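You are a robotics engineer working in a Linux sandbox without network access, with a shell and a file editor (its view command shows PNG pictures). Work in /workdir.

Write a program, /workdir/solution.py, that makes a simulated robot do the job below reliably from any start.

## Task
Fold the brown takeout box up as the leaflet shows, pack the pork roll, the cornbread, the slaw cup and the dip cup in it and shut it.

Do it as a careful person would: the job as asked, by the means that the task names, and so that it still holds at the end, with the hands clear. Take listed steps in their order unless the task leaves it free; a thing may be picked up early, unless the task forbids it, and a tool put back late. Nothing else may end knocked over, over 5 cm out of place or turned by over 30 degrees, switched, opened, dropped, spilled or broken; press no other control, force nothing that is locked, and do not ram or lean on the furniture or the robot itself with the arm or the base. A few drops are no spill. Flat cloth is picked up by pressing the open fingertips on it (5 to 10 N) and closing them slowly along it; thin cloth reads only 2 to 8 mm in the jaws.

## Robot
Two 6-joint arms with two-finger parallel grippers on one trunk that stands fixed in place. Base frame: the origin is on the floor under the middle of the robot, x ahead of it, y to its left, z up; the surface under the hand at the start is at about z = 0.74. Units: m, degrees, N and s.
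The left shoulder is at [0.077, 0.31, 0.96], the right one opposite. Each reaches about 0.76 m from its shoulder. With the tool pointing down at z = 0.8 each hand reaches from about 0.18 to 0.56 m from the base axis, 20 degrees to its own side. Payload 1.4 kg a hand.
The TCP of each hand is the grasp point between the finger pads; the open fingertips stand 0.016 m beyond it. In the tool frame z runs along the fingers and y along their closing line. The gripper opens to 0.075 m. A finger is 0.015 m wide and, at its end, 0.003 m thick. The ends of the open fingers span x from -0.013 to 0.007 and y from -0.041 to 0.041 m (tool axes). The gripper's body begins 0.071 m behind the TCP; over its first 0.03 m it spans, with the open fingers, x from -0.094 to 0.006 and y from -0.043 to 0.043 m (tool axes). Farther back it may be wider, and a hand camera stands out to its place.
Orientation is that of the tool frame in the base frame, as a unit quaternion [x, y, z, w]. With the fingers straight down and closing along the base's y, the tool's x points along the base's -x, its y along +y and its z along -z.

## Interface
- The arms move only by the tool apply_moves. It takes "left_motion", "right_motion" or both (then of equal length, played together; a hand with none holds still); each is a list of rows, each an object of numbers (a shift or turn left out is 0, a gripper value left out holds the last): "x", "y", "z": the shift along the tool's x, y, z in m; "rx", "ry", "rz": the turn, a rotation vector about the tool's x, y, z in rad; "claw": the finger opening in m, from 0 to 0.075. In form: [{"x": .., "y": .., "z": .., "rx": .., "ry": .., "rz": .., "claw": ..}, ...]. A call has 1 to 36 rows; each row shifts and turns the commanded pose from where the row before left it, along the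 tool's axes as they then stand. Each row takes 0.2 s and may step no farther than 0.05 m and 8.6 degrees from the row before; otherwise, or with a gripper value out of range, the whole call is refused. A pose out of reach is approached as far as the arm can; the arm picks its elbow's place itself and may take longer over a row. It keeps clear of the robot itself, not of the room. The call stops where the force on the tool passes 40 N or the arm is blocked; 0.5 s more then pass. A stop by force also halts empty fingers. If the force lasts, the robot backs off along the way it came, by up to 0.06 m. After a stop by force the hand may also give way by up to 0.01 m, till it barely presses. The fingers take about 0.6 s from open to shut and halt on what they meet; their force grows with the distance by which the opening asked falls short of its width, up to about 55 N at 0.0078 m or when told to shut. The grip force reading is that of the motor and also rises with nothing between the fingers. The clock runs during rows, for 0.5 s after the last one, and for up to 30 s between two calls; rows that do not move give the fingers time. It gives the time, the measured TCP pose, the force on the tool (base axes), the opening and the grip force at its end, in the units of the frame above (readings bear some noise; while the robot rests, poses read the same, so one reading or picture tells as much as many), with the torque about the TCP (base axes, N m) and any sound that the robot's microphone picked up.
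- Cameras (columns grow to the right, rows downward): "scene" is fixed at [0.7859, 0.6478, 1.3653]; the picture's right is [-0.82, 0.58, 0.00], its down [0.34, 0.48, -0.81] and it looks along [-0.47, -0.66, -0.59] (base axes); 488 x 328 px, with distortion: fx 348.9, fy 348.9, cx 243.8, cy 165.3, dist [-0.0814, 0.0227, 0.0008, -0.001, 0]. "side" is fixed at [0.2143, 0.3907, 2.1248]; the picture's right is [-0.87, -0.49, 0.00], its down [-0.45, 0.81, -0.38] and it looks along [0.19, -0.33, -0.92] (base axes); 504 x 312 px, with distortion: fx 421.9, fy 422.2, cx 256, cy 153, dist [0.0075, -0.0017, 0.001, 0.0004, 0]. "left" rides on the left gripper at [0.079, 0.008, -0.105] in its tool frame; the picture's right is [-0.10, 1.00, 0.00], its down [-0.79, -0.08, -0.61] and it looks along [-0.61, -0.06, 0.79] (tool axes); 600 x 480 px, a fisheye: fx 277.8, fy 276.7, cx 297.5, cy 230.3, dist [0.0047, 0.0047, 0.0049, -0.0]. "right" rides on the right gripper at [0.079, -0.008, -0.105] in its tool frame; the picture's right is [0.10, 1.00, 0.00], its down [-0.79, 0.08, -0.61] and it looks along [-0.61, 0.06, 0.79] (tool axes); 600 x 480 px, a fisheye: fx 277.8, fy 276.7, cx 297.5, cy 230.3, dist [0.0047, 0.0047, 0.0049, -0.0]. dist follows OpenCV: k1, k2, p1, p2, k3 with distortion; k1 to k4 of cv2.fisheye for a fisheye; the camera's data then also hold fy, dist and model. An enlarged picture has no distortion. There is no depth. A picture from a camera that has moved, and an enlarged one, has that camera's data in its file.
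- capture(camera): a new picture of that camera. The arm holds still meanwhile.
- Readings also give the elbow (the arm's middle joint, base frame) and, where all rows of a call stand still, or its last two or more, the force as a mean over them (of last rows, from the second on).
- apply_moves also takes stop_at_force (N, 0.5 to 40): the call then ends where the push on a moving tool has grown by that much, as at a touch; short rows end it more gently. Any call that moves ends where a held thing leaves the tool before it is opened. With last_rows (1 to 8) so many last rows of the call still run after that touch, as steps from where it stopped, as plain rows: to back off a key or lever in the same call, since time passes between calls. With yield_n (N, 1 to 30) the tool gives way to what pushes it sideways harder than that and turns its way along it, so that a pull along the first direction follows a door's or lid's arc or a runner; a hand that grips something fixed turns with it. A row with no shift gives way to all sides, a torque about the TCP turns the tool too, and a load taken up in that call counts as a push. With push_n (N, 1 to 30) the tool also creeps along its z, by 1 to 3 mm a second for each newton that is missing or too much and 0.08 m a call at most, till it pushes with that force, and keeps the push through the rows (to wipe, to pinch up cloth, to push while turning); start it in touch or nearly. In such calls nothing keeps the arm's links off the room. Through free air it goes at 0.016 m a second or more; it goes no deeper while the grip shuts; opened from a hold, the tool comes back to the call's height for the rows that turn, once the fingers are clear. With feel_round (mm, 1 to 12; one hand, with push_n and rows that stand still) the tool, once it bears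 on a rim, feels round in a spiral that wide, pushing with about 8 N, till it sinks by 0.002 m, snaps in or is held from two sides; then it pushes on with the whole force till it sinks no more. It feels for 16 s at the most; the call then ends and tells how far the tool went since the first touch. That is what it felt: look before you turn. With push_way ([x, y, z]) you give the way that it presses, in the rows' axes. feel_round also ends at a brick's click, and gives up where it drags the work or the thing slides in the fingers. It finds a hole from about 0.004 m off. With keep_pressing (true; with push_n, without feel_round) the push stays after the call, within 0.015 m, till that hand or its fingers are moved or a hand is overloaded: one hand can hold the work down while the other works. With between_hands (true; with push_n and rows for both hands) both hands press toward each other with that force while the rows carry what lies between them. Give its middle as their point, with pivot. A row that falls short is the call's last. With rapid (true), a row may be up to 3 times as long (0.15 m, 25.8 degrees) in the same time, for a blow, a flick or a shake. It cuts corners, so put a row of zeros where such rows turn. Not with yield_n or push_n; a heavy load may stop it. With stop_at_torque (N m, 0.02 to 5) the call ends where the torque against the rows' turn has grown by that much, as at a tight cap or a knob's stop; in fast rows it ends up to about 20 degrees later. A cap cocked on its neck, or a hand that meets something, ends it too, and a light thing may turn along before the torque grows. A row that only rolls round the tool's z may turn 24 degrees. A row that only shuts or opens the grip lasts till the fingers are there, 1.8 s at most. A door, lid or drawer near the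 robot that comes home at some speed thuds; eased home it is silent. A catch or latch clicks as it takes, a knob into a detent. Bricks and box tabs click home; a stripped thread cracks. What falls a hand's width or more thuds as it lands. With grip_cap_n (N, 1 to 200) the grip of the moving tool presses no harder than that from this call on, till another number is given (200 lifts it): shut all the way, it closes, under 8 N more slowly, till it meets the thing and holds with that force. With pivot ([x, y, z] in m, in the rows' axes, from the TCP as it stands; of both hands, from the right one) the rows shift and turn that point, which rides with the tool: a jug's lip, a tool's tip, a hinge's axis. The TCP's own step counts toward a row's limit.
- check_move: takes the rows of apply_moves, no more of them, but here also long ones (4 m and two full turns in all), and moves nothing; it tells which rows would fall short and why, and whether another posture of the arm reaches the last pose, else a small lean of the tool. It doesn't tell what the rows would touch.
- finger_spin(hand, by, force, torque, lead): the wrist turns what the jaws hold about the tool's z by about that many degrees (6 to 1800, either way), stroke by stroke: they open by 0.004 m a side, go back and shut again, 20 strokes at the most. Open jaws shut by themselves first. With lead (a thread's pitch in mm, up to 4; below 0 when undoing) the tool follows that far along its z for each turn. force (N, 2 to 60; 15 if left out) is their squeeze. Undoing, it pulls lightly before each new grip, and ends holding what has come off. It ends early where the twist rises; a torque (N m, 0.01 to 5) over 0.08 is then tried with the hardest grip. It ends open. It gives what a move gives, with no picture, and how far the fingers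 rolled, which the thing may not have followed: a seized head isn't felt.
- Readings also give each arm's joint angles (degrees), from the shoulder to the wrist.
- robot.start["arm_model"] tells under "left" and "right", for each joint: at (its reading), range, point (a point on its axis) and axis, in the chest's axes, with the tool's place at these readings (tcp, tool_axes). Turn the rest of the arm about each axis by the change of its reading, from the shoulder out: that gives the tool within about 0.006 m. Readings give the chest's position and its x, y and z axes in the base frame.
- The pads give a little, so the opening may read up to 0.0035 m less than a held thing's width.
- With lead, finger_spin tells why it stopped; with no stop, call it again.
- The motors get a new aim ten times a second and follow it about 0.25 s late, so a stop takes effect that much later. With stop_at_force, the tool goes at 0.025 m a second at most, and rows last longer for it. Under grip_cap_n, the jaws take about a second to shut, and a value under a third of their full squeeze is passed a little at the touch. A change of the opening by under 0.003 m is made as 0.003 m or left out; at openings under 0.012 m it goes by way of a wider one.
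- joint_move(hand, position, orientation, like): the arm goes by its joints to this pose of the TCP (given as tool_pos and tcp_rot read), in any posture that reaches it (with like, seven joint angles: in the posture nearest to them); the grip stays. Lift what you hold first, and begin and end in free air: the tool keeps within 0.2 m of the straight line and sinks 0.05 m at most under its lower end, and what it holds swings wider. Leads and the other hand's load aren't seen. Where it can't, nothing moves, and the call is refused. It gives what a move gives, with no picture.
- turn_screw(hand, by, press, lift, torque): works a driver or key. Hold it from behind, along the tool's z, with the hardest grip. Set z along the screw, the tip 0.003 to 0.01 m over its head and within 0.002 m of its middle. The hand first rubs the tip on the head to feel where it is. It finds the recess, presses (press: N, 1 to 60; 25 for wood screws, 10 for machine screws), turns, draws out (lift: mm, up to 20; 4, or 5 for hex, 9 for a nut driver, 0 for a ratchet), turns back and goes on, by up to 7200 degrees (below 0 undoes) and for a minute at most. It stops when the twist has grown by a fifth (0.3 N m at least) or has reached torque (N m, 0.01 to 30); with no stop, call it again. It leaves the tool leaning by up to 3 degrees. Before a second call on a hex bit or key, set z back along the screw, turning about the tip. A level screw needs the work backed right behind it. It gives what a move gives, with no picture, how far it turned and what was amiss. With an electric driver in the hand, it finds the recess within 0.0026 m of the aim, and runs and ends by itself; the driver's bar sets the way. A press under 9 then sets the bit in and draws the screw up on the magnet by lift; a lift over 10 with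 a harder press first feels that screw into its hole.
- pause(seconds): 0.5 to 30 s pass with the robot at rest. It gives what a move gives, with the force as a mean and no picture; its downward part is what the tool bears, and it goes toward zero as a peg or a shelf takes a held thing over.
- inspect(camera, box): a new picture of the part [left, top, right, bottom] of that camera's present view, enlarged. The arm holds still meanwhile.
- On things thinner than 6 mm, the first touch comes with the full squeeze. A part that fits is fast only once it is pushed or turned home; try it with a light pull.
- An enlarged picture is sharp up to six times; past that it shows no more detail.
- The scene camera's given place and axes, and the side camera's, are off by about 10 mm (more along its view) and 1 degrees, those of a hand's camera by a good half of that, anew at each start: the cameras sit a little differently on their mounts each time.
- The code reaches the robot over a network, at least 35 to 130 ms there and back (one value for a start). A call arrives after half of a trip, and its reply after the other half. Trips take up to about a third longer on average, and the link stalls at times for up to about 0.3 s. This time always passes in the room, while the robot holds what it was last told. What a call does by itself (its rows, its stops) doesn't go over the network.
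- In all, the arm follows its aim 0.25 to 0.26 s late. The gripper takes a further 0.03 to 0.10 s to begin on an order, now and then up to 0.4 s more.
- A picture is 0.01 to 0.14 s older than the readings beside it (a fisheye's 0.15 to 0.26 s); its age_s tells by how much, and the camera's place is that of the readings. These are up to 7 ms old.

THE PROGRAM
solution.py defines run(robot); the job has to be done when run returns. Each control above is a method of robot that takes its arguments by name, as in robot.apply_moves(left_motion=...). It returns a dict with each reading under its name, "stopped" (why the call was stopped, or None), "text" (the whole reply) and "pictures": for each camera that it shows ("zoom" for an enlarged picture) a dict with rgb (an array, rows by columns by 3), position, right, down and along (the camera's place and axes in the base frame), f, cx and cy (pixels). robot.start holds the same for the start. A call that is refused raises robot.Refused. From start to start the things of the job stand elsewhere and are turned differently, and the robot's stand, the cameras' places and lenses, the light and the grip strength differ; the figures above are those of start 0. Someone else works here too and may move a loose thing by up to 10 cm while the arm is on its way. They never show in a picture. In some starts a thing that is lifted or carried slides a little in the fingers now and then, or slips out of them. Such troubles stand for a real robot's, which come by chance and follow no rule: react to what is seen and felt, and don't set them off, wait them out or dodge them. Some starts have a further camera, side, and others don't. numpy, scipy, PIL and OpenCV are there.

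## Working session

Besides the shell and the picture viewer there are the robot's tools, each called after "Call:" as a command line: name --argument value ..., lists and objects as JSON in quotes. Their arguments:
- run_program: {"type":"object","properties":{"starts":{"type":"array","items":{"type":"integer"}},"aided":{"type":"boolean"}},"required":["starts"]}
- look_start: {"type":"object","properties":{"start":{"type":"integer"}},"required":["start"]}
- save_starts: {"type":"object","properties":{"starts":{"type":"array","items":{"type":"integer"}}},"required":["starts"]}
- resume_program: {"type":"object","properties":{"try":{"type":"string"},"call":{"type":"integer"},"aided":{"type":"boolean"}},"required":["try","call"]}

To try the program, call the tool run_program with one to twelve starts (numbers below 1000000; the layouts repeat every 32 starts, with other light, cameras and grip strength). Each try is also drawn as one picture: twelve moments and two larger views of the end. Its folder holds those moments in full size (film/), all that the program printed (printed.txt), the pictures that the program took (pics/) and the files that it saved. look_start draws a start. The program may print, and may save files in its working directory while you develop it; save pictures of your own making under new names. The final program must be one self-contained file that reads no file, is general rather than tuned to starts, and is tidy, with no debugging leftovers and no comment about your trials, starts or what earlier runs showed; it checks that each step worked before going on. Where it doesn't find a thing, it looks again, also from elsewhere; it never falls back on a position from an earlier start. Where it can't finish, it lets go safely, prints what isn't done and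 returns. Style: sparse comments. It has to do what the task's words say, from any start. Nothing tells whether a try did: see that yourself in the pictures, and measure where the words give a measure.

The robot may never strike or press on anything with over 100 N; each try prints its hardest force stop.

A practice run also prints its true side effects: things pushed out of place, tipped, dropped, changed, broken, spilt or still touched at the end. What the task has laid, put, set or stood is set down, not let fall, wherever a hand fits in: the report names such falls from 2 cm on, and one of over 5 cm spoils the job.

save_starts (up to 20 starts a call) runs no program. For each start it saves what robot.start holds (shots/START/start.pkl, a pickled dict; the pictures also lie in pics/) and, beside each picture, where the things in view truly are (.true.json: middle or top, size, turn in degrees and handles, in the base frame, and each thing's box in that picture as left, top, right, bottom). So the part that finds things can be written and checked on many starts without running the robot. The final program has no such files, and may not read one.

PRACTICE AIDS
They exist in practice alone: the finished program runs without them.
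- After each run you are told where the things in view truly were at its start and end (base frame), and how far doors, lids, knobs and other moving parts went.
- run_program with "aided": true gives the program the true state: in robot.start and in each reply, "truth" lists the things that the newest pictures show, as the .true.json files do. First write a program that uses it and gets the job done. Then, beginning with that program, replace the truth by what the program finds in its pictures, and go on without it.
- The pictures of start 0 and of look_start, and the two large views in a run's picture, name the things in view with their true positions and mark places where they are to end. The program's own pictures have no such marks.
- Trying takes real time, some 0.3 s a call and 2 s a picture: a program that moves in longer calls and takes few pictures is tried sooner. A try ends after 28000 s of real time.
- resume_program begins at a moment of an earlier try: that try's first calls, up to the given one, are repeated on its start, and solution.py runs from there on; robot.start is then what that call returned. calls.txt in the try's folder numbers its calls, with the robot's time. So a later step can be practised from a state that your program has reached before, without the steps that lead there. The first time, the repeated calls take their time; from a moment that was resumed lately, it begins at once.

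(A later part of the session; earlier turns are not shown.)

```bash
cd /workdir && cat src/e_plan.py | head -420
```

```text
Option = namedtuple('Option', 'merit arm sweep R entry balls')
Pair = namedtuple('Pair', 'merit option spot grip')
Plan = namedtuple('Plan', 'merit arm how')
NO_PLAN = Plan(-np.inf, None, None)


def postures(name, tip, tilts=(0, 10, 20, 30, 40, 50), step=20):
    """Tool axes all round, as seen from the shoulder."""
    az = azimuth(tip - shoulder(name))
    grid = np.array([(a, t, r) for t in tilts for a in np.arange(-180, 180, 360 / max(1, round(t * 0.6))) for r in range(-180, 180, step)], float)
    return rz(az + grid[:, 0]) @ ry(-grid[:, 1]) @ rz(grid[:, 2] - grid[:, 0]) @ np.diag([-1.0, 1, -1])


def room(arm, q, box, things, touched=(), width=0.0):
    """Least distance from the arm to the table, the trunk, the things and the card that it isn't to touch."""
    C, r = arm.body(q, width)
    fingers, rest = (C[..., :FINGERS, :], r[:FINGERS]), (C[..., FINGERS:, :], r[FINGERS:])
    return np.min([slab_gap(*fingers, box.slabs(touched) + things), slab_gap(*rest, box.slabs() + things + TRUNK),
                   (C[..., 32:, 2] - r[32:]).min(-1) - TABLE - CARD], 0)


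def guarded(arm, q, width=0.0):
    """Room to the trunk as the robot's own guard reckons it from the asked angles."""
    return slab_gap(*coarse(*body(arm.name, q, width)), TRUNK) - 0.006


def cloud(arm, q, asked, width=0.0):
    """All the room that the arm takes at these joint angles, as one set of balls."""
    parts = [coarse(*arm.body(np.reshape(q, (-1, 6)), width)), coarse(*body(arm.name, np.reshape(asked, (-1, 6)), width))]
    centres = np.concatenate([part[0] for part in parts])
    return centres.reshape(-1, 3), np.tile(parts[0][1], len(centres))


def merit(lee, gap):
    return np.minimum(np.minimum(lee / 14, gap / 0.012), 1)


def rate(arm, moments, things, stress=1.0):
    """Merit of each posture along moments of (tips, axes, force, box, panels that may be touched, opening); stress weighs a lack of force."""
    lee, share, angles = 99, 1, []
    for tips, Rs, force, *_ in moments:
        q, left = arm.solve(tips, Rs)
        asked = loaded(arm.name, q, force)
        if norm(force) > 8:
            borne = LAG / np.maximum(LAG, norm(fk(arm.name, asked)[0] - fk(arm.name, q)[0]))
            asked, share = q + (asked - q) * borne[:, None], np.minimum(share, borne)
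        angles.append((q, asked))
        lee = np.minimum(lee, np.minimum(left, slack(asked) + 3))
    gap = np.where(lee > 5, 1.0, -1.0)
    for (q, asked), (*_, box, touched, width) in zip(angles, moments):
        ok = gap > 0.002
        if ok.any():
            gap[ok] = np.min([gap[ok], room(arm, q[ok], box, things, touched, width), guarded(arm, asked[ok], width)], 0)
    return merit(lee, gap) + stress * (share - 1)


def route(arm, q0, q1, box, things, other, width):
    """Joint angles along a free way from q0 to q1."""
    def margin(q):
        return np.min([room(arm, q, box, things, (), width) / 0.025, guarded(arm, q, width) / 0.015, slack(q) / 5,
                       ball_gap(*coarse(*body(arm.name, q, width)), *other) / 0.04, (arm.pose(q)[0][..., 2] - TABLE) / 0.03], 0)

    def along(corners, n):
        f = (np.arange(1, n + 1) / n)[:, None]
        legs = corners[..., :-1, None, :] * (1 - f) + corners[..., 1:, None, :] * f
        return legs.reshape(*corners.shape[:-2], -1, 6)

    def cost(corners):
        return np.abs(np.diff(corners, axis=-2) * [1.6, 1.6, 1.2, 1, 1, 1]).max(-1).sum(-1)

    need = min(1.0, 0.85 * margin(np.array([q0, q1])).min())
    best = -np.inf, None
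    for spread in (0, 8, 16, 30):
        n = 120 if spread else 1
        shift = RANDOM.normal(size=(n, 1, 6)) * [0.7, 0.7, 0.7, 1.5, 1.5, 2] + [0, -0.8, 0, 0.8, 0, 0]
        vias = q0 + (q1 - q0) * np.sort(RANDOM.uniform(size=(n, 2, 1)), 1) + spread * (shift + 0.4 * RANDOM.normal(size=(n, 2, 6)))
        ways = np.concatenate([np.tile(q0, (n, 1, 1)), vias, np.tile(q1, (n, 1, 1))], 1)
        ways = ways[np.argsort(cost(ways))]
        rough = margin(along(ways, 3)).min(-1)
        for i in np.argsort(-np.minimum(rough, need), kind='stable')[:8]:
            m = margin(along(ways[i], 14)).min()
            if m > best[0]:
                best = m, ways[i]
            if m >= need:
                return along(ways[i], 14)
    if best[0] < min(0.4, need - 0.2):
        raise Failed(f'no free way for the {arm.name} arm')
    return along(best[1], 14)


def thin(arm, way):
    """Poses along the way, one row apart."""
    tips, Rs = fk(arm.name, way)
    turn = np.degrees(np.arccos(np.clip((np.einsum('nij,nij->n', Rs[1:], Rs[:-1]) - 1) / 2, -1, 1)))
    done = np.r_[0, np.cumsum(np.maximum(norm(np.diff(tips, axis=0)) / 0.04, turn / 7.5) + 1e-9)]
    marks = np.linspace(0, done[-1], int(done[-1]) + 2)[1:]
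    return list(zip(*arm.pose(np.stack([np.interp(marks, done, j) for j in way.T], 1))))


def finger_edges():
    depth = np.arange(0, 60, 2.0)
    half = np.interp(depth, (0, 28, 68), (2, 6.5, 23.5))
    return np.array([(x, s * h, -d) for d, h in zip(depth, half) for x in (6, -7 - 0.93 * d) for s in (1, -1)]) / 1000


EDGES = finger_edges()


def standoff(slab, P, away, Rs, edges=EDGES):
    """How far from P the shut fingers must stand to just touch the slab."""
    middle, R, half = slab
    Q = np.moveaxis((P[..., None, :] - middle + edges @ np.swapaxes(Rs, -1, -2)) @ R, -1, 0)
    v = away @ R + 1e-9
    ends = [(-q / k - abs(h / k), -q / k + abs(h / k)) for q, k, h in zip(Q, v, half)]
    enter, leave = np.max([e[0] for e in ends], 0), np.min([e[1] for e in ends], 0)
    return np.where(leave > enter, leave, -0.03).max(-1)


class Touch:
    """One moment of a push on a panel's outer face, with a thrust toward its hinge."""

    def __init__(self, box, name, radius, along, force, thrust=0.0, width=0.0, lead=0.0):
        self.box, self.name, self.radius, self.along, self.width, self.thrust, self.lead = box, name, radius, along, width, thrust, lead
        self.rounds = 4 if thrust > 1 or name in TUCKS else 1
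        O, M = box.hinge(name)
        self.P = O + M @ vec(radius, along, 0)
        self.away = unit(vec(*-M[:2, 2], max(-M[2, 2], 0)))
        self.force = M @ vec(-thrust, 0, force)
        self.turn = expm(unit(np.cross(UP, self.away)) * np.radians(lead))

    def trim(self, drift):
        return drift

    def stuck(self, error):
        return -error @ self.away > (0.015 if self.name in ('lid',) + EARS else 0.03)

    def level(self, Rs):
        return self.P + UP * np.maximum(0, TABLE + 0.0015 + lowest(Rs) - self.P[2])[..., None]

    def tips(self, Rs):
        P = self.level(Rs)
        return P + self.away * standoff(self.box.slab(self.name), P, self.away, Rs)[..., None]

    def flaw(self, Rs, tips):
        """Loss of merit where the fingers bear too near the hinge or far above their tips, or hang over an edge that they are to lift."""
        angle, slab, P = self.box.angles[self.name], self.box.slab(self.name), self.level(Rs)
        d = (tips - P) @ self.away
        if self.lead:
            high = d - standoff(slab, P, self.away, Rs, EDGES[:20])
            return 15 * high + 6 * np.abs(d) + 0.3 * ramp(high, 0, 0.002) * (self.name in EARS and angle < 55)
        if self.thrust:
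            overhang = (standoff(slab, P - UP * 0.008, self.away, Rs) - d) / 0.008
            return 6 * np.abs(d) + np.maximum(0, overhang - 0.15 - angle / 100)
        lever = (d - standoff(self.box.bent({self.name: angle + 12}).slab(self.name), P, self.away, Rs)) / np.radians(12)
        return 6 * np.abs(d) + np.maximum(0, 1 - lever / self.radius / 0.7)


class Sweep:
    """Shut fingers carry a panel through its touches."""

    def __init__(self, touches, touched=()):
        self.touches, self.touched = touches, touched or (touches[0].name,)

    def postures(self, hand, middle):
        return postures(hand, middle, (0, 10, 20, 30, 40))

    def options(self, arm, things, count):
        """The best unlike postures, each with the place to come from and the balls that the arm sweeps."""
        first, middle = self.touches[0], self.touches[len(self.touches) // 2].P
        Rs = self.postures(arm.name, middle)
        Rs = Rs[arm.solve(middle, self.touches[len(self.touches) // 2].turn @ Rs)[1] > 3]
        if not len(Rs):
            return []
        axes = [t.turn @ Rs for t in self.touches]
        tips = [t.tips(R) for t, R in zip(self.touches, axes)]
        entry = tips[0] + first.away * 0.012 - axes[0][..., 2] * 0.045
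        moments = [(entry, axes[0], ZERO, first.box, (), first.width), (tips[0] + first.away * 0.012, axes[0], ZERO, first.box, self.touched, first.width)]
        moments += [(tip, R, t.force, t.box, self.touched, t.width) for tip, R, t in zip(tips, axes, self.touches)]
        flaws = [t.flaw(R, tip) for tip, R, t in zip(tips, axes, self.touches)]
        score = rate(arm, moments, things) - np.max(flaws[1:], 0) - 0.1 * (1 + axes[0][:, 2, 2])
        out = []
        for i in np.argsort(-score):
            if score[i] < 0.2 or len(out) == count:
                break
            if all(np.trace(Rs[i].T @ o.R) < 2.8 for o in out):
                picks = [moments[k] for k in (0, 2, len(moments) // 2, -3, -1)]
                qs = [arm.joints(m[0][i], m[1][i]) for m in picks]
                out.append(Option(score[i], arm, self, Rs[i], entry[i], cloud(arm, qs[1::2], [loaded(arm.name, q, m[2]) for q, m in zip(qs, picks)])))
        return out


def choices(arm, sweeps, things, count):
    return sorted((option for sweep in sweeps for option in sweep.options(arm, things, count)), key=lambda o: -o.merit)


class Straddle(Touch):
    """A touch by the inner one of the open fingers, with the other outside the front wall."""

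    def outward(self, Rs):
        return Rs[..., 1] * np.sign(Rs[..., 1] @ -self.box.R[:, 1])[..., None] * self.width / 2

    def tips(self, Rs):
        return super().tips(Rs) + self.outward(Rs)

    def flaw(self, Rs, tips):
        return 0 * tips[:, 0]


class Saddle(Straddle):
    """The fingers astride the upright front wall, the inner tip that far inside it and below its top; it pushes inward and presses down.
    It pushes little once the top crease has given, since a front wall that leans inward swings the ears into the inner wall's way.
    The hand leans, so that the outer finger is low enough to keep the front wall from springing back."""

    def __init__(self, box, along, inside, below, outside, push, press, lead):
        angle, width = np.degrees(np.arctan2(inside, -below)), (inside + outside) / cosd(lead)
        super().__init__(box.bent({'front': 90, 'top': min(angle, 90), 'inner': max(angle - 90, 0)}), 'inner', 0.03, along, 0, 0, width)
        O, M = self.box.hinge('front')
        self.P, self.rounds, self.turn = O + M @ vec(span('front') - below, along, inside), 4, expm(M[:, 1] * np.radians(lead))
        self.force, self.inward = M @ vec(-press, 0, push), M[:, 2]
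        self.away, self.barred = -unit(self.force), self.inward if press > 4 * push else -UP * (push > press)

    def trim(self, drift):
        return drift - self.barred * max(0, drift @ self.barred - 0.005)

    def stuck(self, error):
        return super().stuck(error) or error @ self.inward > 0.024

    def tips(self, Rs):
        return self.P + UP * lowest(Rs)[..., None] + self.outward(Rs)


class FrontSweep(Sweep):
    """Takes the inner wall through stages of (the three creases' angles, the touched panel, radius, force, thrust, opening, lead)."""

    def __init__(self, box, along, stages, saddles=()):
        touches = [Straddle(box.bent(dict(zip(CHAIN, state))), name, radius, along, *rest) for state, name, radius, *rest in stages]
        super().__init__(touches + list(saddles), CHAIN + FRONT_EARS)
        self.skews = (0,) if saddles else (-8, 0, 8)

    def postures(self, hand, middle):
        yaw, flip, roll, pitch = combos(self.skews, (0, 180), self.skews, np.arange(-40, 41, 8.0))
        return self.touches[0].box.R @ rx(roll) @ ry(pitch) @ rz(yaw + flip) @ frame(-UP, vec(1, 0, 0))


def front_sweep(box, along):
    """Carries the front wall up by the inner wall's edge."""
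    now = vec(*(box.angles[name] for name in CHAIN))
    states = [now] + [(front, top, now[2] + more) for front, top, more in ((6, 8, 6), (16, 15, 14), (32, 16, 16), (50, 15, 14), (70, 14, 12), (88, 13, 10)) if front > now[0] + 4]
    under = span('inner') * sind(np.clip(sum(now), 5, 25)) + 0.001
    radii = [span('inner') - np.interp(sum(state), (60, 110), (under, max(under, 0.015))) / sind(np.clip(sum(state), 5, 55)) for state in states]
    return FrontSweep(box, along, [(state, 'inner', radius, 1.2 * (k > 0), np.interp(sum(state), (30, 90), (2.5, 0.5)), 0, 35) for k, (state, radius) in enumerate(zip(states, radii))])


def rollover(box, along):
    """One finger stands the front wall up and carries the inner wall over it, while the other comes down outside."""
    front, top, inner = (box.angles[name] for name in CHAIN)
    hooked = bool(top + inner > 60)
    stages = [((front + (90 - front) * share, top + 2 * k, inner + k), *(('front', 0.046) if hooked else ('inner', 0.015)), k, 0, width, lead)
              for k, (share, width, lead) in enumerate(((0, 0, 30), (0.3, 0, 25), (0.65, 0.02 if hooked else 0.03, 25 if hooked else 15), (1, 0.03 if hooked else 0.05, 25 if hooked else 5)))]
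    if hooked:
        stops = [(-2, -9, 30, 2, 0, 30), (10, -11, 25, 2, 0, 33), (25, -11, 7, 2, 0, 33), (27, 0, 5, 0.4, 7, 24)]
    else:
        stops = [(18, -13, 27, 7, 5, 9), (21, -7, 20, 4.5, 9, 15), (23, 0, 14, 0.4, 10, 19), (26, 0, 7, 0.1, 3, 19)]
    stops += [(28, 9, 6, 0.2, 8, 15), (30, 21, 6, 0.3, 8, 9), (31, 33, 6, 0.2, 7, 3), (31, 43, 6, 0.2, 5, 0)]
    return FrontSweep(box, along, stages, [Saddle(box, along, *vec(*stop[:3]) / 1000, *stop[3:]) for stop in stops])


class Grip:
    """One moment at which the fingers hold a panel by its faces and turn with it."""

    def __init__(self, box, name, spot, start, swivel):
        O, M = box.hinge(name)
        turn = M @ start.hinge(name)[1].T
        self.box, self.name, self.force, self.width = box, name, ZERO, 0.03 if box is start else 0.012
        self.P, self.away, self.turn = O + M @ spot, M @ hor(azimuth(UP @ M)), expm(-swivel * (logm(turn) @ M[:, 2]) * M[:, 2]) @ turn

    def tips(self, Rs):
        return self.P + 0 * Rs[..., 0]

    def flaw(self, Rs, tips):
        return 0 * tips[:, 0]


class Haul(Sweep):
    def __init__(self, boxes, name, spot, touched, swivel):
        super().__init__([Grip(box, name, spot, boxes[0], swivel) for box in boxes], touched)
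        self.spot = spot

    def postures(self, hand, middle):
        pitch, flip = combos(np.arange(-63, 64, 7.0), (1, -1))
        M = self.touches[0].box.hinge(self.touches[0].name)[1]
        return M @ rz(azimuth(UP @ M) + pitch) @ frame(vec(-1, 0, 0), np.multiply.outer(flip, vec(0, 1, 0)))


def pin_options(arm, spots, boxes, things, load, pull):
    """Poses in which shut fingers can hold the card down: merit, tips, axes and balls."""
    Rs = [postures(arm.name, spot, step=30) for spot in spots]
    tips = np.concatenate([spot + UP * lowest(R)[:, None] for spot, R in zip(spots, Rs)])
    Rs = np.concatenate(Rs)
    force = pull - UP * load
    score = rate(arm, [(tips - Rs[..., 2] * 0.04, Rs, ZERO, boxes[0], (), 0)] + [(tips, Rs, force, b, (), 0) for b in boxes], things)
    tips, Rs, score = tips[score > 0.3], Rs[score > 0.3], score[score > 0.3]
    q = arm.joints(tips, Rs)
    asked = loaded(arm.name, q, force)
    lag = norm(fk(arm.name, asked)[0] - fk(arm.name, q)[0])
    score = score - 2 * lag - 20 * np.maximum(0, lag - 0.08)
    keep = np.argsort(-score)[:900]
    centres, radii = coarse(*body(arm.name, np.stack([q, asked], 1)[keep]))
    return score[keep], tips[keep], Rs[keep], centres, radii


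def crowding(gap):
    return np.minimum(0, gap / 0.045 - 1) * 1.2


def plan_pair(arms, sweeps, spots, load, things):
    """Plans, the best first, for one hand to sweep while the other holds the card down."""
    plans, best = [], -1
    touches = sweeps[0].touches
    boxes = [touches[k].box for k in (0, len(touches) // 2, -1)]
    pull = capped(-max((t.force * [1, 1, 0] for t in touches), key=norm), 0.45 * load)
    for arm in arms:
        options = [o for o in choices(arm, sweeps, things, 12)[:16] if o.merit > best] if best < 0.7 and spots else []
        if not options:
            continue
        held, tips, Rs, centres, radii = pin_options(arm.other, spots, boxes, things, load, pull)
        for option in options if len(held) else []:
            twist = np.max([np.abs(np.cross(t.P - tips, t.force)[:, 2]) for t in option.sweep.touches], 0)
            total = np.minimum(held, option.merit) + 0.2 * (held + option.merit - 2) - 0.6 * twist
            if total.max() < best - 0.1:
                continue
            bound = total + crowding(ball_gap(*bulk(centres[:, 1], radii), *bulk(*option.balls)))
            order, top = np.argsort(-bound), None
            for part in np.split(order[:240], range(20, min(240, len(order)), 20)):
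                if top and bound[part[0]] < max(top.merit + 0.02, best - 0.1):
                    break
                both = total[part] + crowding(ball_gap(centres[part], radii, *option.balls).min(-1))
                k = np.argmax(both)
                if not top or both[k] > top.merit:
                    top = Pair(both[k], option, tips[part[k]], Rs[part[k]])
            plans.append(top)
            best = max(best, top.merit)
    return sorted(plans, key=lambda p: -p.merit)


NIP = 22


class Bite:
    """One finger stands inside the crease while the other takes the panel from outside and rolls it up about the first."""

    def __init__(self, box, name, along, pitch, flip, top):
        O, self.M = box.bent({name: 0}).hinge(name)
        self.box, self.name, self.top, self.length = box, name, top, span(name)
        self.behind = min(0.018, WIDE - 0.008 - self.length)
        self.foot = O + self.M @ vec(-self.behind, 0, CARD / 2) + np.multiply.outer(along, self.M[:, 1])
        self.stance = rx(pitch) @ frame(-UP, np.multiply.outer(flip, vec(0, 1, 0)))
        self.corner = np.where(pitch * flip < 0, 0.005, -0.006) * np.minimum(1, np.abs(pitch) / 5)

    def point(self, roll, width, lift=0.0, down=0.0, inward=0.0, share=0.0, twist=0.0, **more):
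        R = self.M @ ry(-roll) @ self.stance
        across = self.M @ ry(-roll) @ vec(width / 2 + 0.001, 0, 0)
        corner = R[..., 0] * self.corner[..., None]
        force = self.M @ vec(-inward, 0, -down)
        torque = np.cross(corner + across * (2 * share - 1), force) - self.M[:, 1] * twist
        return Point(self.foot + UP * lift + across - corner, R, force, torque, **more)

    def slip(self, arm, roll):
        """How far the inner finger stands from its place."""
        return (arm.pos - self.point(roll, arm.width).tip) * [1, 1, 0]

    def moments(self):
        box, name, angle = self.box, self.name, self.box.angles[self.name]
        poses = [(-2, WIDE, 0.02 + self.length * sind(angle), 0), (-2, WIDE, 0, 12), (0, 0.055, 0, 12),
                 (self.top / 3, 0.065, 0, NIP, NIP * 0.3), (self.top, WIDE, 0, 8), (self.top, 0.055, 0, NIP * 0.8, NIP * 0.2)]
        return [(*self.point(*pose)[:3], box, [name] + [n for n in PANELS if PANELS[n][0] == name], pose[1]) for pose in poses]


def plan_bite(arms, box, name, things):
    along, pitch, flip = combos(vec(-1, 0, 1) * (0.04 if name in WALLS else 0.02), np.arange(-40, 41, 8.0), (1, -1))
    best = NO_PLAN
    for arm in arms:
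        for top in (40, 34, 28):
            score = rate(arm, Bite(box, name, along, pitch, flip, top).moments(), things, 1.7)
            score = score - np.abs(pitch) / 200 - np.abs(along) + top / 100 - 0.4
            i = np.argmax(score)
            if score[i] > best.merit:
                best = Plan(score[i], arm, Bite(box, name, along[i], pitch[i], flip[i], top))
    return best


def between(box, goal, share):
    return Box(*(box.c + (goal.c - box.c) * share)[:2], box.yaw + wrap(goal.yaw - box.yaw) * share, box.angles)


DRAG = 7


def plan_drag(arms, box, goal, table, things):
    """The hand, and the spot and axes in the box's frame, with which the open fingers can drag the card to the goal."""
    yaw, pitch = combos(np.arange(0, 360, 15.0), np.arange(-40, 41, 10.0))
    stances = rz(yaw) @ ry(pitch) @ frame(-UP, vec(1, 0, 0))
    spots = [vec(0, y, CARD) for y in (0, 0.05, 0.12, 0.2) if min(table.inside(b.w(0, y, 0)) for b in (box, goal)) > 0.05]
    best = NO_PLAN
    for arm in arms:
        for spot in spots:
            force = (unit(goal.c - box.c) * 0.55 - UP) * DRAG
            moments = []
            for share, lift, f in ((0, 0.05, ZERO), (0, 0, force), (0.5, 0, force), (1, 0, force), (1, 0.05, ZERO)):
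                b = between(box, goal, share)
                moments.append((b.w(spot) + UP * (lift + lowest(b.R @ stances))[:, None], b.R @ stances, f, b, (), WIDE))
            score = rate(arm, moments, things) - np.abs(pitch) / 200 - norm(spot[:2] - vec(0, 0.05))
            i = np.argmax(score)
            if score[i] > best.merit:
                best = Plan(score[i], arm, (spot, stances[i]))
    return best
```

```bash
cd /workdir && cat src/e_plan.py | sed -n 420,760p
```

```text
def handles(box):
    """The walls by which the box can be held."""
    return ['front'] if box.angles['front'] > 80 else [wall for wall in WALLS if box.angles[wall] > 65]


def plan_haul(arms, boxes, panels, things):
    """How a hand can take the box through these states by one of the upright panels."""
    hauls = [Haul(boxes, name, vec(0.028, along, CARD * (name == 'front')), CHAIN + FRONT_EARS if name == 'front' else (name,), 0)
             for name in panels for along in ((0.004 * np.sign(boxes[0].hinge(name)[1][2, 1]),) if name in EARS else (0, 0.025, -0.025))]
    plans = [Plan(o.merit - abs(o.sweep.spot[1]) * 6, arm, o) for arm in arms for o in choices(arm, hauls, things, 1)]
    return max(plans, key=lambda p: p.merit, default=NO_PLAN)


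def lifting(box, name, along, top, force):
    """Touches that raise a panel by its edge, with the fingertip as far under it as it could get at first, and then turn it over."""
    start, length = box.angles[name], span(name)
    under = min(0.012, length * sind(start) + 0.0005)
    angles = np.r_[np.arange(start, 56, 13), np.linspace(max(67, start), top, int((top - 40) / 17))]
    return [Touch(box.bent({name: a}), name, length - np.interp(a, (55, 90, 125), (under, 0.015, 0.011)) / sind(np.clip(a, 1, 90)), along,
                  np.interp(a - start, (0, 15, 100), (0.5, 1.2, force)), np.interp(a, (28, 62), (4.5, 0))) for a in angles]


def wall_sweep(box, name, along):
    return Sweep(lifting(box, name, along, 136, 2.5) + [Touch(box.bent({name: 146}), name, span(name) - 0.01, along, 16)])


def lid_touch(box, back, lid, along):
    total = back + lid
    radius = span('lid') - 0.025 / sind(np.clip(total, 20, 65)) - np.interp(lid, (20, 66), (0, 0.035))
    return Touch(box.bent({'back': back, 'lid': lid}), 'lid', radius, along, 1, np.interp(total, (100, 130), (0, -0.5)), lead=np.interp(total, (60, 110), (25, 0.1)))


def lid_sweep(box, along):
    now = box.angles['back'], box.angles['lid']
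    states = [now] + [(a, max(now[1], a / 10)) for a in [*np.arange(now[0] + 12, 84, 13), 89]] + [(90, a) for a in (25, 40, 55) if a > now[1] + 4] + [(90, 67)]
    return Sweep([lid_touch(box, *state, along) for state in states], ('lid', 'flap'))


class Cage:
    """One of the open fingers on the lid, that far behind its front edge, and the other before the flap."""

    def __init__(self, box, along, behind, slant, width, push=0.0, press=0.0):
        O, M = box.bent({'flap': 0}).hinge('flap')
        self.box, self.name, self.width, self.thrust = box, 'flap', width, 0
        self.P = O + M @ vec(sind(slant) * width / 2 - behind, along, cosd(slant) * width / 2 - CARD / 2)
        self.away, self.force, self.inward = -M[:, 2], M @ vec(-push, 0, press), -M[:, 0]
        self.turn = M @ ry(slant - 90)

    def tips(self, Rs):
        return self.P - self.turn[:, 2] * jut(Rs, self.turn[:, 2])[..., None]

    def flaw(self, Rs, tips):
        return 0 * tips[:, 0]


class Tuck(Sweep):
    def __init__(self, box, along):
        rest, width = box.angles['flap'], 0.054

        def cage(back, lid, flap, spare, push, press=0.0):
            slant = np.degrees(np.arccos((0.029 * sind(flap) + CARD / 2) / width))
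            behind = width * sind(slant) - 0.029 * cosd(flap) - CARD / 2 - spare
            return Cage(box.bent({'back': back, 'lid': lid + 90 - back, 'flap': flap}), along, behind, slant, width, push, press)

        touches = [cage(90, 67, rest, 0.005, 0), cage(86, 67, rest, 0.001, 0, 0.3)]
        touches += [cage(86, 67, rest + (108 - rest) * f, 0, 4 * f) for f in (0.35, 0.7, 1)] + [cage(86, lid, 108, 0, 4, 0.5) for lid in (72, 78)]
        touches += [Cage(box.bent({'back': 88, 'lid': lid + 2, 'flap': 93}), along, 0.045, lid + 5, WIDE, 0, press) for lid, press in ((79, 1), (84, 3), (91, 7))]
        super().__init__(touches, ('flap', 'lid') + CHAIN)

    def postures(self, hand, middle):
        pitch, flip = combos(np.arange(-40, 41, 8.0), (1, -1))
        return rx(pitch) @ frame(UP, np.multiply.outer(flip, vec(0, 1, 0)))


class Stop(Touch):
    """Shut fingers pressed on the table against the foot of the back wall."""

    def __init__(self, box, along, force):
        super().__init__(box.bent({'back': 86, 'lid': 71}), 'back', 0.003, along, 0)
        self.force = force

    def flaw(self, Rs, tips):
        return 6 * np.abs((tips - self.P) @ self.away)


def plan_shut(arms, box, things):
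    """One hand carries the lid over and then stands behind the box while the other tucks the flap in."""
    def clearest(options, clouds, tuck):
        scores = [option.merit + crowding(ball_gap(*balls, *tuck.balls)) for option, balls in zip(options, clouds)]
        return max(scores), options[np.argmax(scores)]

    best, forces = NO_PLAN, (ZERO, -UP * 8, -UP * 8 - box.R[:, 1] * 3)
    backing = [Sweep([Stop(box, along, force) for force in forces], ('back',) + BACK_EARS) for along in (-0.03, 0, 0.03)]
    for arm in arms:
        presses = choices(arm, [lid_sweep(box, along) for along in (-0.05, 0, 0.05)], things, 8) if best.merit < 0.7 else []
        tucks = choices(arm.other, [Tuck(box, along) for along in (-0.04, 0, 0.04)], things, 6) if presses else []
        stops = choices(arm, backing, things, 6) if tucks else []
        ends = [arm.joints(o.sweep.touches[-1].tips(o.R), o.R) for o in presses]
        ends = [cloud(arm, q, q) for q in ends]
        for tuck in tucks if stops else []:
            (pressing, press), (stopping, stop) = clearest(presses, ends, tuck), clearest(stops, [o.balls for o in stops], tuck)
            total = min(tuck.merit, pressing, stopping) + 0.1 * (tuck.merit + pressing + stopping - 3)
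            if total > best.merit:
                best = Plan(total, arm, (press, tuck, stop))
    return best


def ear_sweep(box, name, lead, swivel):
    """The push is low on the ear and slides upward, so that it doesn't tip the wall in and jam the ear on the floor."""
    side, wall = np.sign(box.hinge(name)[1][2, 1]), PANELS[name][0]
    angles = np.linspace(box.angles[name] - 6, 161, 10)
    touches = [Touch(box.bent({name: a, wall: max(box.angles[wall], 89 * (k > 1))}), name, 0.046, side * np.interp(a, (10, 70), (-0.017, -0.009)),
                     np.interp(k, (0, 2, 9), (0, 0.5, 0.9)), lead=lead) for k, a in enumerate(angles)]
    for touch in touches:
        touch.turn = touch.turn @ rz(swivel * wrap(azimuth(touch.away) - azimuth(touches[5].away)))
    return Sweep(touches)


def pair_job(box, name):
    """The sweeps that would fold this panel, the spots at which the card can be held down meanwhile, and the force for that."""
    def spots(xs, ys):
        return list(box.w(np.c_[(*combos(xs, ys, CARD),)]))

    if name in WALLS:
        return [wall_sweep(box, name, a) for a in (-0.03, 0, 0.03)], spots((-0.04, 0.04), (-0.17, -0.13, -0.06, 0, 0.13, 0.2)), 11
    if name in EARS:
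        ys = (-0.18, -0.12) * bool(slope(box, 'inner') < 15) + (-0.05, 0.05, 0.12, 0.2)
        return [ear_sweep(box, name, lead, swivel) for lead, swivel in ((18, 0.3), (12, 0))], spots((-0.05, 0.05), ys), 8
    if name in CHAIN:
        return [(rollover if name == 'top' else front_sweep)(box, a) for a in (-0.02, 0, 0.02)], spots((-0.05, 0, 0.05), (0, 0.03, 0.06)), 10
    if name == 'back':
        boxes = [box] + [box.bent({'back': a, 'lid': a / 10}) for a in (10, 20, 32, 45, 58) if a > box.angles['back'] + 3]
        hauls = [Haul(boxes, wing, vec(0.028, side * a, 0), (wing,), 0.8) for wing, side in (('near wing', 1), ('far wing', -1)) for a in (-0.03, -0.01)]
        return hauls, spots((-0.05, -0.025, 0.025, 0.05), (0.01,)) + spots((-0.078, 0.078), (0.025,)), 10
    top, ys = (116, (0.17, 0.2, 0.23)) if name == 'flap' else (165, (0.17, 0.2, 0.23, 0.27))
    return [Sweep(lifting(box, name, a, top, 3.5)) for a in (-0.02, 0, 0.02)], spots((-0.04, 0, 0.04), ys), 12


LOW, HIGH = 0.02, 0.075


def stations(food, goal, turn):
    """The food at short steps along its way."""
    shares = np.linspace(0, 1, 3 + int(norm(goal.c - food.c) / 0.025))
    return [Food(food.name, *(food.c + (goal.c - food.c) * share)[:2], food.yaw + turn * share) for share in shares]


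def heights(arm, stops, tip, R, box, things):
    """How high the food is carried at each stop: low wherever that is free."""
    q = arm.joints(np.array([at.w(tip) for at in stops]) + UP * LOW, np.array([at.R for at in stops]) @ R)
    free = slab_gap(np.array([at.balls()[0] for at in stops]) + UP * LOW, stops[0].balls()[1], box.slabs() + things) > 0.012
    free = np.r_[True, free & (room(arm, q, box, things, (), stops[0].loose) > 0.008), True]
    return np.where(free[:-2] & free[1:-1] & free[2:], LOW, HIGH)


def plan_carry(arms, food, goals, box, things):
    """The hand that best takes the food to one of the goals, with its grip in the food's frame, that goal and the turn on the way."""
    tips, Rs, flaws = food.grips()

    def merits(arm, at, kinds, width):
        P, Q = at.w(tips[:, kinds]).reshape(-1, 3), (at.R @ Rs[:, kinds]).reshape(-1, 3, 3)
        score = rate(arm, [(P + UP * z, Q, ZERO, box, (), width) for z in (0, 0.025, 0.05)], things).reshape(len(tips), -1)
        return np.where(score > 0.3, score, -np.inf)

    best = NO_PLAN
    for arm in arms:
        take = merits(arm, food, slice(None), food.wide)
        kinds = [k for k in np.argsort(flaws - take.max(0))[:30] if take[:, k].max() - flaws[k] > best.merit]
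        for rank, goal in enumerate(goals if kinds else []):
            turns = goal.yaw - food.yaw + food.turns() - food.turns()[:, None]
            swing = azimuth(goal.c - shoulder(arm.name)) - azimuth(food.c - shoulder(arm.name))
            both = np.minimum(take[:, None, kinds], merits(arm, goal, kinds, food.loose)) - flaws[kinds] - np.abs(wrap(turns - swing))[..., None] / 900 - rank / 40
            for i, j, k in zip(*np.unravel_index(np.argsort(-both, None)[:12], both.shape)):
                if both[i, j, k] <= best.merit:
                    break
                tip, R, turn = tips[i, kinds[k]], Rs[i, kinds[k]], swing + wrap(turns[i, j] - swing)
                stops = stations(food, goal, turn)
                P = np.array([at.w(tip) for at in stops]) + np.outer(heights(arm, stops, tip, R, box, things), UP)
                if rate(arm, [(P, np.array([at.R for at in stops]) @ R, ZERO, box, (), food.loose)], things).min() > 0.3:
                    best = Plan(both[i, j, k], arm, (tip, R, goal, turn))
    return best


def in_view(arm, q, lens, P):
    """Which of the points the hand's camera sees past the hand."""
    eye, axes = arm.camera(q)
    uv = project(lens, (P - eye[:, None]) @ axes) - [lens['cx'], lens['cy']]
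    return (norm(uv) < lens['f']) & (uv[..., 1] > 15 - lens['cy']) & (uv[..., 1] < np.maximum(10, np.abs(uv[..., 0]) - 110))


def plan_rest(arm, lens, target, box, things, eyes, other):
    """Some postures, the best first, in which the arm can wait with its camera on the target, out of the fixed cameras' views and of the other arm's way."""
    x, y, z, roll = combos(np.arange(0.2, 0.56, 0.07), np.arange(-0.04, 0.6, 0.07) * SIDE[arm.name], (0.89, 0.95, 1.01, 1.07), np.arange(0, 360, 30))
    tips = np.c_[x, y, z]
    q, lee = arm.solve(tips, frame(target - tips, vec(1, 0.01, 0)) @ rz(roll) @ ry(8))
    q, tips, lee = q[lee > 6], tips[lee > 6], lee[lee > 6]
    P = np.r_[box.rim()[::12], target + hor(np.arange(0, 360, 30)) * 0.1]
    P = P[norm(P - target) < 0.2]
    centres, radii = bulk(*arm.body(q, WIDE, screen))
    gap = np.minimum(ball_gap(centres, radii, *other), ball_gap(np.float32(tips + unit(tips - target) * 0.03)[:, None], np.float32([0.04]), *other))
    score = merit(lee, np.minimum(room(arm, q, box, things, (), WIDE), guarded(arm, q, WIDE)) / 4) * 2 + 2 * crowding(gap / 2.2)
    for eye in eyes:
        offsets = centres - np.float32(eye)
        score -= 1.5 * (offsets @ np.float32(unit(P - eye).T) > np.sqrt(norm(offsets) ** 2 - radii ** 2)[..., None]).any(1).mean(1)
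    score += in_view(arm, q, lens, P).mean(1) - 1.5 * np.abs(norm(tips - target) - 0.25) - np.abs(q - arm.q).max(1) / 400
    return q[np.argsort(4 * np.maximum(0, 0.16 - SIDE[arm.name] * (tips - target)[:, 1]) - score)[:40:12]]


def plan_views(arm, lens, box, things, count):
    """Unlike postures from which the hand's camera sees much of the blank's outline; from the first ones, card lies behind the fingertips."""
    qs = []
    for spot in box.w([(0, y, 0) for y in (-0.12, -0.04, 0.04, 0.12, 0.2)]):
        Rs = postures(arm.name, spot, (0, 15, 30, 45))
        for back in (0.13, 0.18, 0.24):
            q, lee = arm.solve(spot - Rs @ vec(RANDOM.uniform(-0.6, 0), 0, 1) * back, Rs)
            qs.append(q[lee > 10])
    q = np.concatenate(qs)
    q = q[in_view(arm, q, lens, box.contour(box.c + 100 * UP)[0][::4]).mean(1) > 0.45]
    q = q[(room(arm, q, box, things, (), WIDE) > 0.03) & (guarded(arm, q, WIDE) > 0.03)]
    if len(q) < count:
        raise Failed(f'the {arm.name} hand can\'t look at the blank')
    (tip, R), eye = arm.pose(q), arm.camera(q)[0]
    rays = tip - eye + R[..., 1] * vec(-0.06, 0.06)[:, None, None]
    hits = np.abs(box.b(eye + rays * ((TABLE - eye[:, 2]) / rays[..., 2])[..., None]) - [0, 0.08, 0])
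    backed = ((hits[..., 0] < np.where(hits[..., 1] < 0.2, 0.13, 0.08)) & (hits[..., 1] < 0.24)).sum(0)
    scaled, picks = q / [20, 20, 30, 40, 35, 60], []
    unlike = norm(scaled - scaled.mean(0))
    for k in range(count):
        picks.append(np.argmax(unlike + 10 * backed * (k < 3)))
        unlike = np.min([norm(scaled - scaled[i]) for i in picks], 0)
    tour = [arm.q]
    while picks:
        tour.append(q[picks.pop(np.argmin(np.abs(q[picks] - tour[-1]).max(1)))])
    return tour[1:]


# For each step: the oval of places that suit its hinge and how far these may lie from a shoulder, the angle that a nip must give first,
# the angle that is enough, and where it comes to rest.
Step = namedtuple('Step', 'middle radii reach nip enough rest')
STEPS = {
    'near': Step((0.34, -0.05), (0.1, 0.22), 0.44, 5, 84, 87),
    'far': Step((0.45, -0.08), (0.15, 0.22), 0.44, 5, 84, 87),
    'far front ear': Step((0.42, -0.05), (0.085, 0.36), 0.425, 0, 78, 88),
    'near front ear': Step((0.36, 0.02), (0.14, 0.26), 1, 0, 78, 88),
    'far back ear': Step((0.42, -0.1), (0.12, 0.24), 1, 0, 78, 88),
    'near back ear': Step((0.36, -0.1), (0.085, 0.27), 1, 0, 78, 88),
    'inner': Step((0.42, 0.07), (0.11, 0.22), 0.42, 6, 40, 53),
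    'top': Step((0.42, 0.05), (0.11, 0.22), 1, 0, 0, 81),
    'pack': Step((0.4, 0.02), (0.1, 0.15), 1, 0, 0, 0),
    'far wing': Step((0.4, -0.14), (0.13, 0.17), 0.44, 6, 90, 95),
    'near wing': Step((0.32, -0.08), (0.08, 0.17), 0.44, 6, 90, 95),
    'flap': Step((0.36, -0.18), (0.11, 0.19), 0.44, 6, 55, 64),
    'back': Step((0.35, -0.1), (0.11, 0.22), 1, 0, 14, 18),
    'shut': Step((0.41, 0.07), (0.1, 0.17), 1, 0, 0, 0),
}
HINGE = {'inner': 'front', 'top': 'front', 'pack': 'front', 'shut': 'back'}
LOCKED = {'front': 90, 'top': 81, 'inner': 98} | dict.fromkeys(FRONT_EARS, 90)


def outcome(step, box):
    """The angles that the step should leave; a wall's ears are bent back a little as it is creased."""
    if step in WALLS:
        return {step: STEPS[step].rest} | {ear: -25 for ear in EARS if step in lineage(ear)}
    if step in CHAIN:
        return LOCKED if step == 'top' else {'front': STEPS[step].rest, 'inner': 20}
    return {step: STEPS[step].rest} if step in PANELS else {}


def slope(box, name):
    return sum(box.angles[hinge] for hinge in (CHAIN if name == 'inner' else [name]))


def claim(step, box):
    """The slabs that the box, and the fingers that work on it, take up on the table."""
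    if step not in PANELS or not STEPS[step].nip:
        return box.shape()
    O, M = box.bent({step: 0}).hinge(step)
    return box.shape() + [(O + M[:, 0] * span(step), M, vec(0.035, 0.04, 0.02))]


def site(step, box, poses, leaflet, table, foods):
    """For each pose of the box: how far it is from suiting the step, the room left to what can't be moved, and the room to each food."""
    origin, turns, places = box.moved((0, 0, 0)), np.float32(rz(-poses[:, 2])), np.float32(poses * [1, 1, 0])[:, None]
    rule, fixed = STEPS[step], leaflet.slabs()

    def placed(P):
        return np.float32(np.reshape(P, (-1, 3))) @ turns + places

    O, M = origin.bent({step: 0}).hinge(step) if step in PANELS else (origin.c, None)
    rim = origin.rim()[::4]
    moving = CARRIES[OWNER[::4], NAMES.index(HINGE.get(step, step))]
    raised = np.r_[rim[moving], rim[rim[:, 2] > TABLE + 0.04]] * [1, 1, 0] + UP * 0.82
    gaps = [slab_gap(placed(rim), 0.015, fixed), slab_gap(placed(O), 0.11 if rule.nip else 0.06, fixed), slab_gap(placed(raised), 0.01, TRUNK[:1]),
            table.inside(placed(origin.w(PANELS['base'][3]))).min(-1) + (0.02 if step in EARS + ('shut',) else -0.005)]
    gaps.append(norm(placed(rim)[..., :2]).min(-1) - 0.09)
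    if rule.nip:
        gaps.append(table.inside(placed(O + M[:, 0] * 0.071))[:, 0])
    rooms = [slab_gap((np.float32(food.balls()[0]) - places) @ turns.transpose(0, 2, 1), food.balls()[1], claim(step, origin)) for food in foods]
    far = np.hypot(norm((placed(O)[:, 0, :2] - rule.middle) / rule.radii), (step == 'shut') * wrap(poses[:, 2] - 175) / 40)
    far = np.maximum(far, 0.9 + 4 * (np.min([norm((placed(O)[:, 0] - shoulder(name))[:, :2]) for name in SIDE], 0) - rule.reach))
    return far, np.min(gaps, 0), np.reshape(rooms, (-1, len(poses)))


MOVE, ROOMY, TIGHT = 0.6, 0.022, 0.012


def itinerary(steps, box, leaflet, table, foods):
    """Poses for the box, and for each step the box as it then stands and the cost of doing that step and the later ones from each pose."""
    yaws = np.r_[box.yaw, table.yaw + np.arange(-24, max(25, wrap(181 - table.yaw)), 8)]
    poses = np.r_[[box.pose], np.c_[(*combos(np.arange(0.25, 0.58, 0.02), np.arange(-0.33, 0.26, 0.02), yaws),)]]
    poses = poses[np.r_[True, site('pack', box, poses[1:], leaflet, table, [])[1] > -0.12]]
    boxes = [box]
    for step in steps[:-1]:
        boxes.append(boxes[-1].bent(outcome(step, boxes[-1])))
    costs, later = [], 0
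    for k in reversed(range(len(steps))):
        far, gap, rooms = site(steps[k], boxes[k], poses, leaflet, table, foods if 'pack' in steps[k:] else [])
        cost = later + far ** 2 * 0.5 + 10 * np.maximum(0, far - 0.9) + 200 * np.maximum(0, 0.008 - gap) + 0.5 * ramp(-rooms, -0.035, -ROOMY).sum(0)
        costs.insert(0, cost + np.abs(wrap(poses[:, 2] - table.yaw)) / 300 + 50 * (poses[:, 2] != box.yaw) * (not handles(boxes[k])))
        later = np.minimum(costs[0], costs[0].min() + MOVE)
    return poses, boxes, costs


def shelves(food, claimed, things, table, near):
    """Free places for the food within easy reach, the nearest first."""
    x, y, yaw = combos(np.arange(0.2, 0.72, 0.015), np.arange(-0.45, 0.6, 0.015), food.yaw + vec(0, 45, 90, 135) if food.long else food.yaw)
    places = np.c_[x, y, TABLE + 0 * x]
    centres, radii = food.balls()
    centres = np.float32(food.b(centres) @ rz(-yaw) + places[:, None])
    gap = np.min([table.inside(centres).min(-1) - 0.035, slab_gap(centres, radii, claimed) - ROOMY - 0.005, slab_gap(centres, radii, things) - 0.025,
                  slab_gap(centres, radii, TRUNK) - 0.06], 0)
    reach = np.min([norm((places - shoulder(name))[:, :2]) for name in SIDE], 0)
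    cost = norm(places - food.c) * 0.4 + norm(places - near) * 0.6 + 3 * np.maximum(0, reach - 0.52) + 8 * np.maximum(0, 0.02 - gap) + np.abs(yaw - food.yaw) / 3000
    found = []
    for i in np.argsort(cost):
        if gap[i] > 0 and len(found) < 6 and all(norm(places[i] - other.c) > 0.05 for other in found):
            found.append(Food(food.name, x[i], y[i], yaw[i]))
    return found
```

```bash
cd /workdir && ls runs | tail -14; for s in 60 61; do echo == $s; grep -n -E "Trouble|^STEP|checkpoint|ck " runs/098_start$s/log.txt | cut -c1-160 | tail -30; done
```

```text
097_start4
097_start8
098_start32
098_start35
098_start38
098_start39
098_start42
098_start45
098_start47
098_start48
098_start52
098_start57
098_start60
098_start61
== 60
195:PRINT Trouble at the step "far front ear": the far front ear panel is stuck
238:== far back ear (try 1) call 417 t 610 cpu 126 [360.3 -87.1 115.2]
239: try far back ear [390. -30. 134.8] cost 4.90 merit 0.65
246: pair 0.68 far back ear right z [-0.1 -0.5 -0.9] x [0.2 0.8 -0.5] pin [-50. -120.] [-0.3 0.4 -0.9]
262:== near back ear (try 1) call 468 t 688 cpu 144 [390.8 -23.3 134.8]
263: try near back ear [470. 10. 142.8] cost 4.25 merit 0.55
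264: try near back ear [430. -90. 126.8] cost 4.42 merit 0.55
265: try near back ear [430. -30. 142.8] cost 4.47 merit 0.55
266: try near back ear [430. 10. 142.8] cost 4.51 merit 0.55
267: try near back ear [450. 10. 126.8] cost 4.68 merit 0.55
268: try near back ear [490. -30. 126.8] cost 4.69 merit 0.60
293: pair 0.60 near back ear left z [-0.3 0.1 -0.9] x [0.2 -0.9 -0.2] pin [-50. 120.] [0.6 -0.5 -0.6]
462:== pack (try 1) call 825 t 1198 cpu 217 [346. -34.5 150.2]
467:PRINT Trouble at the step "pack": the hands can't get at the pork roll
476:== pack (try 2) call 851 t 1224 cpu 222 [346.4 -33.4 150.2]
536:PRINT Trouble at the step "pack": the slaw cup is not to be seen in the box
545:== pack (try 3) call 1001 t 1410 cpu 243 [345.9 -33.8 150.2]
546: try pack [430. 70. 142.8] cost 1.94 merit 1.05
555:PRINT Trouble at the step "pack": the hands can't get at the dip cup
561:== pack (try 4) call 1031 t 1441 cpu 249 [430.9 68.2 143. ]
562: try pack [410. 30. 143.] cost 2.00 merit 1.38
660:PRINT Trouble at the step "near wing": the left arm was held up (stopped in row 2 (left hand): the arm was blocked (hand on something outside); the commande
677:PRINT Trouble at the step "near wing": the left arm was held up (stopped in row 2 (left hand): the arm was blocked (hand on something outside); the commande
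== 61
261:== near back ear (try 1) call 497 t 729 cpu 123 [369.4 -108. 142.5]
262: try near back ear [470. -170. 110.7] cost 4.15 merit 0.48
263: try near back ear [510. -150. 110.7] cost 4.25 merit 0.67
273: try near back ear [470. -170. 110.7] cost 4.15 merit 0.48
274: try near back ear [430. -170. 110.7] cost 4.32 merit 0.48
275: try near back ear [430. -210. 118.7] cost 4.38 merit 0.48
276: try near back ear [430. -170. 126.7] cost 4.39 merit 0.48
277: try near back ear [490. -130. 126.7] cost 4.60 merit 0.48
278: try near back ear [490. -90. 126.7] cost 4.61 merit 0.55
279: try near back ear [530. -70. 134.7] cost 4.66 merit 0.68
294: try near back ear [430. -150. 134.7] cost 4.39 merit 0.18
295: try near back ear [490. -90. 134.7] cost 4.57 merit 0.50
296: try near back ear [490. -50. 134.7] cost 4.60 merit 0.50
297: try near back ear [470. -170. 110.7] cost 4.65 merit 0.50
298: try near back ear [490. -70. 118.7] cost 4.67 merit 0.58
299: try near back ear [470. -30. 150.7] cost 4.68 merit 0.58
300: try near back ear [490. -30. 118.7] cost 4.72 merit 0.62
307: try near back ear [430. -150. 134.7] cost 4.39 merit 0.18
308: try near back ear [490. -90. 134.7] cost 4.57 merit 0.50
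309: try near back ear [490. -50. 134.7] cost 4.60 merit 0.50
310: try near back ear [470. -170. 110.7] cost 4.65 merit 0.50
311: try near back ear [490. -70. 118.7] cost 4.67 merit 0.58
312: try near back ear [470. -30. 150.7] cost 4.68 merit 0.58
313: try near back ear [450. -110. 134.7] cost 4.72 merit 0.58
314: try near back ear [450. -70. 134.7] cost 4.73 merit 0.58
334: pair 0.58 near back ear left z [-0.5 0.1 -0.9] x [0.8 -0.5 -0.5] pin [-50. 120.] [0.5 -0.6 -0.6]
467:== pack (try 1) call 789 t 1169 cpu 209 [315.4 -175.9 142.9]
468: try pack [410. -30. 134.7] cost 2.27 merit 1.15
543:PRINT Trouble at the step "far wing": the card has slid away
569:PRINT Trouble at the step "far wing": the fingers have slipped over the edge of the far wing panel
```

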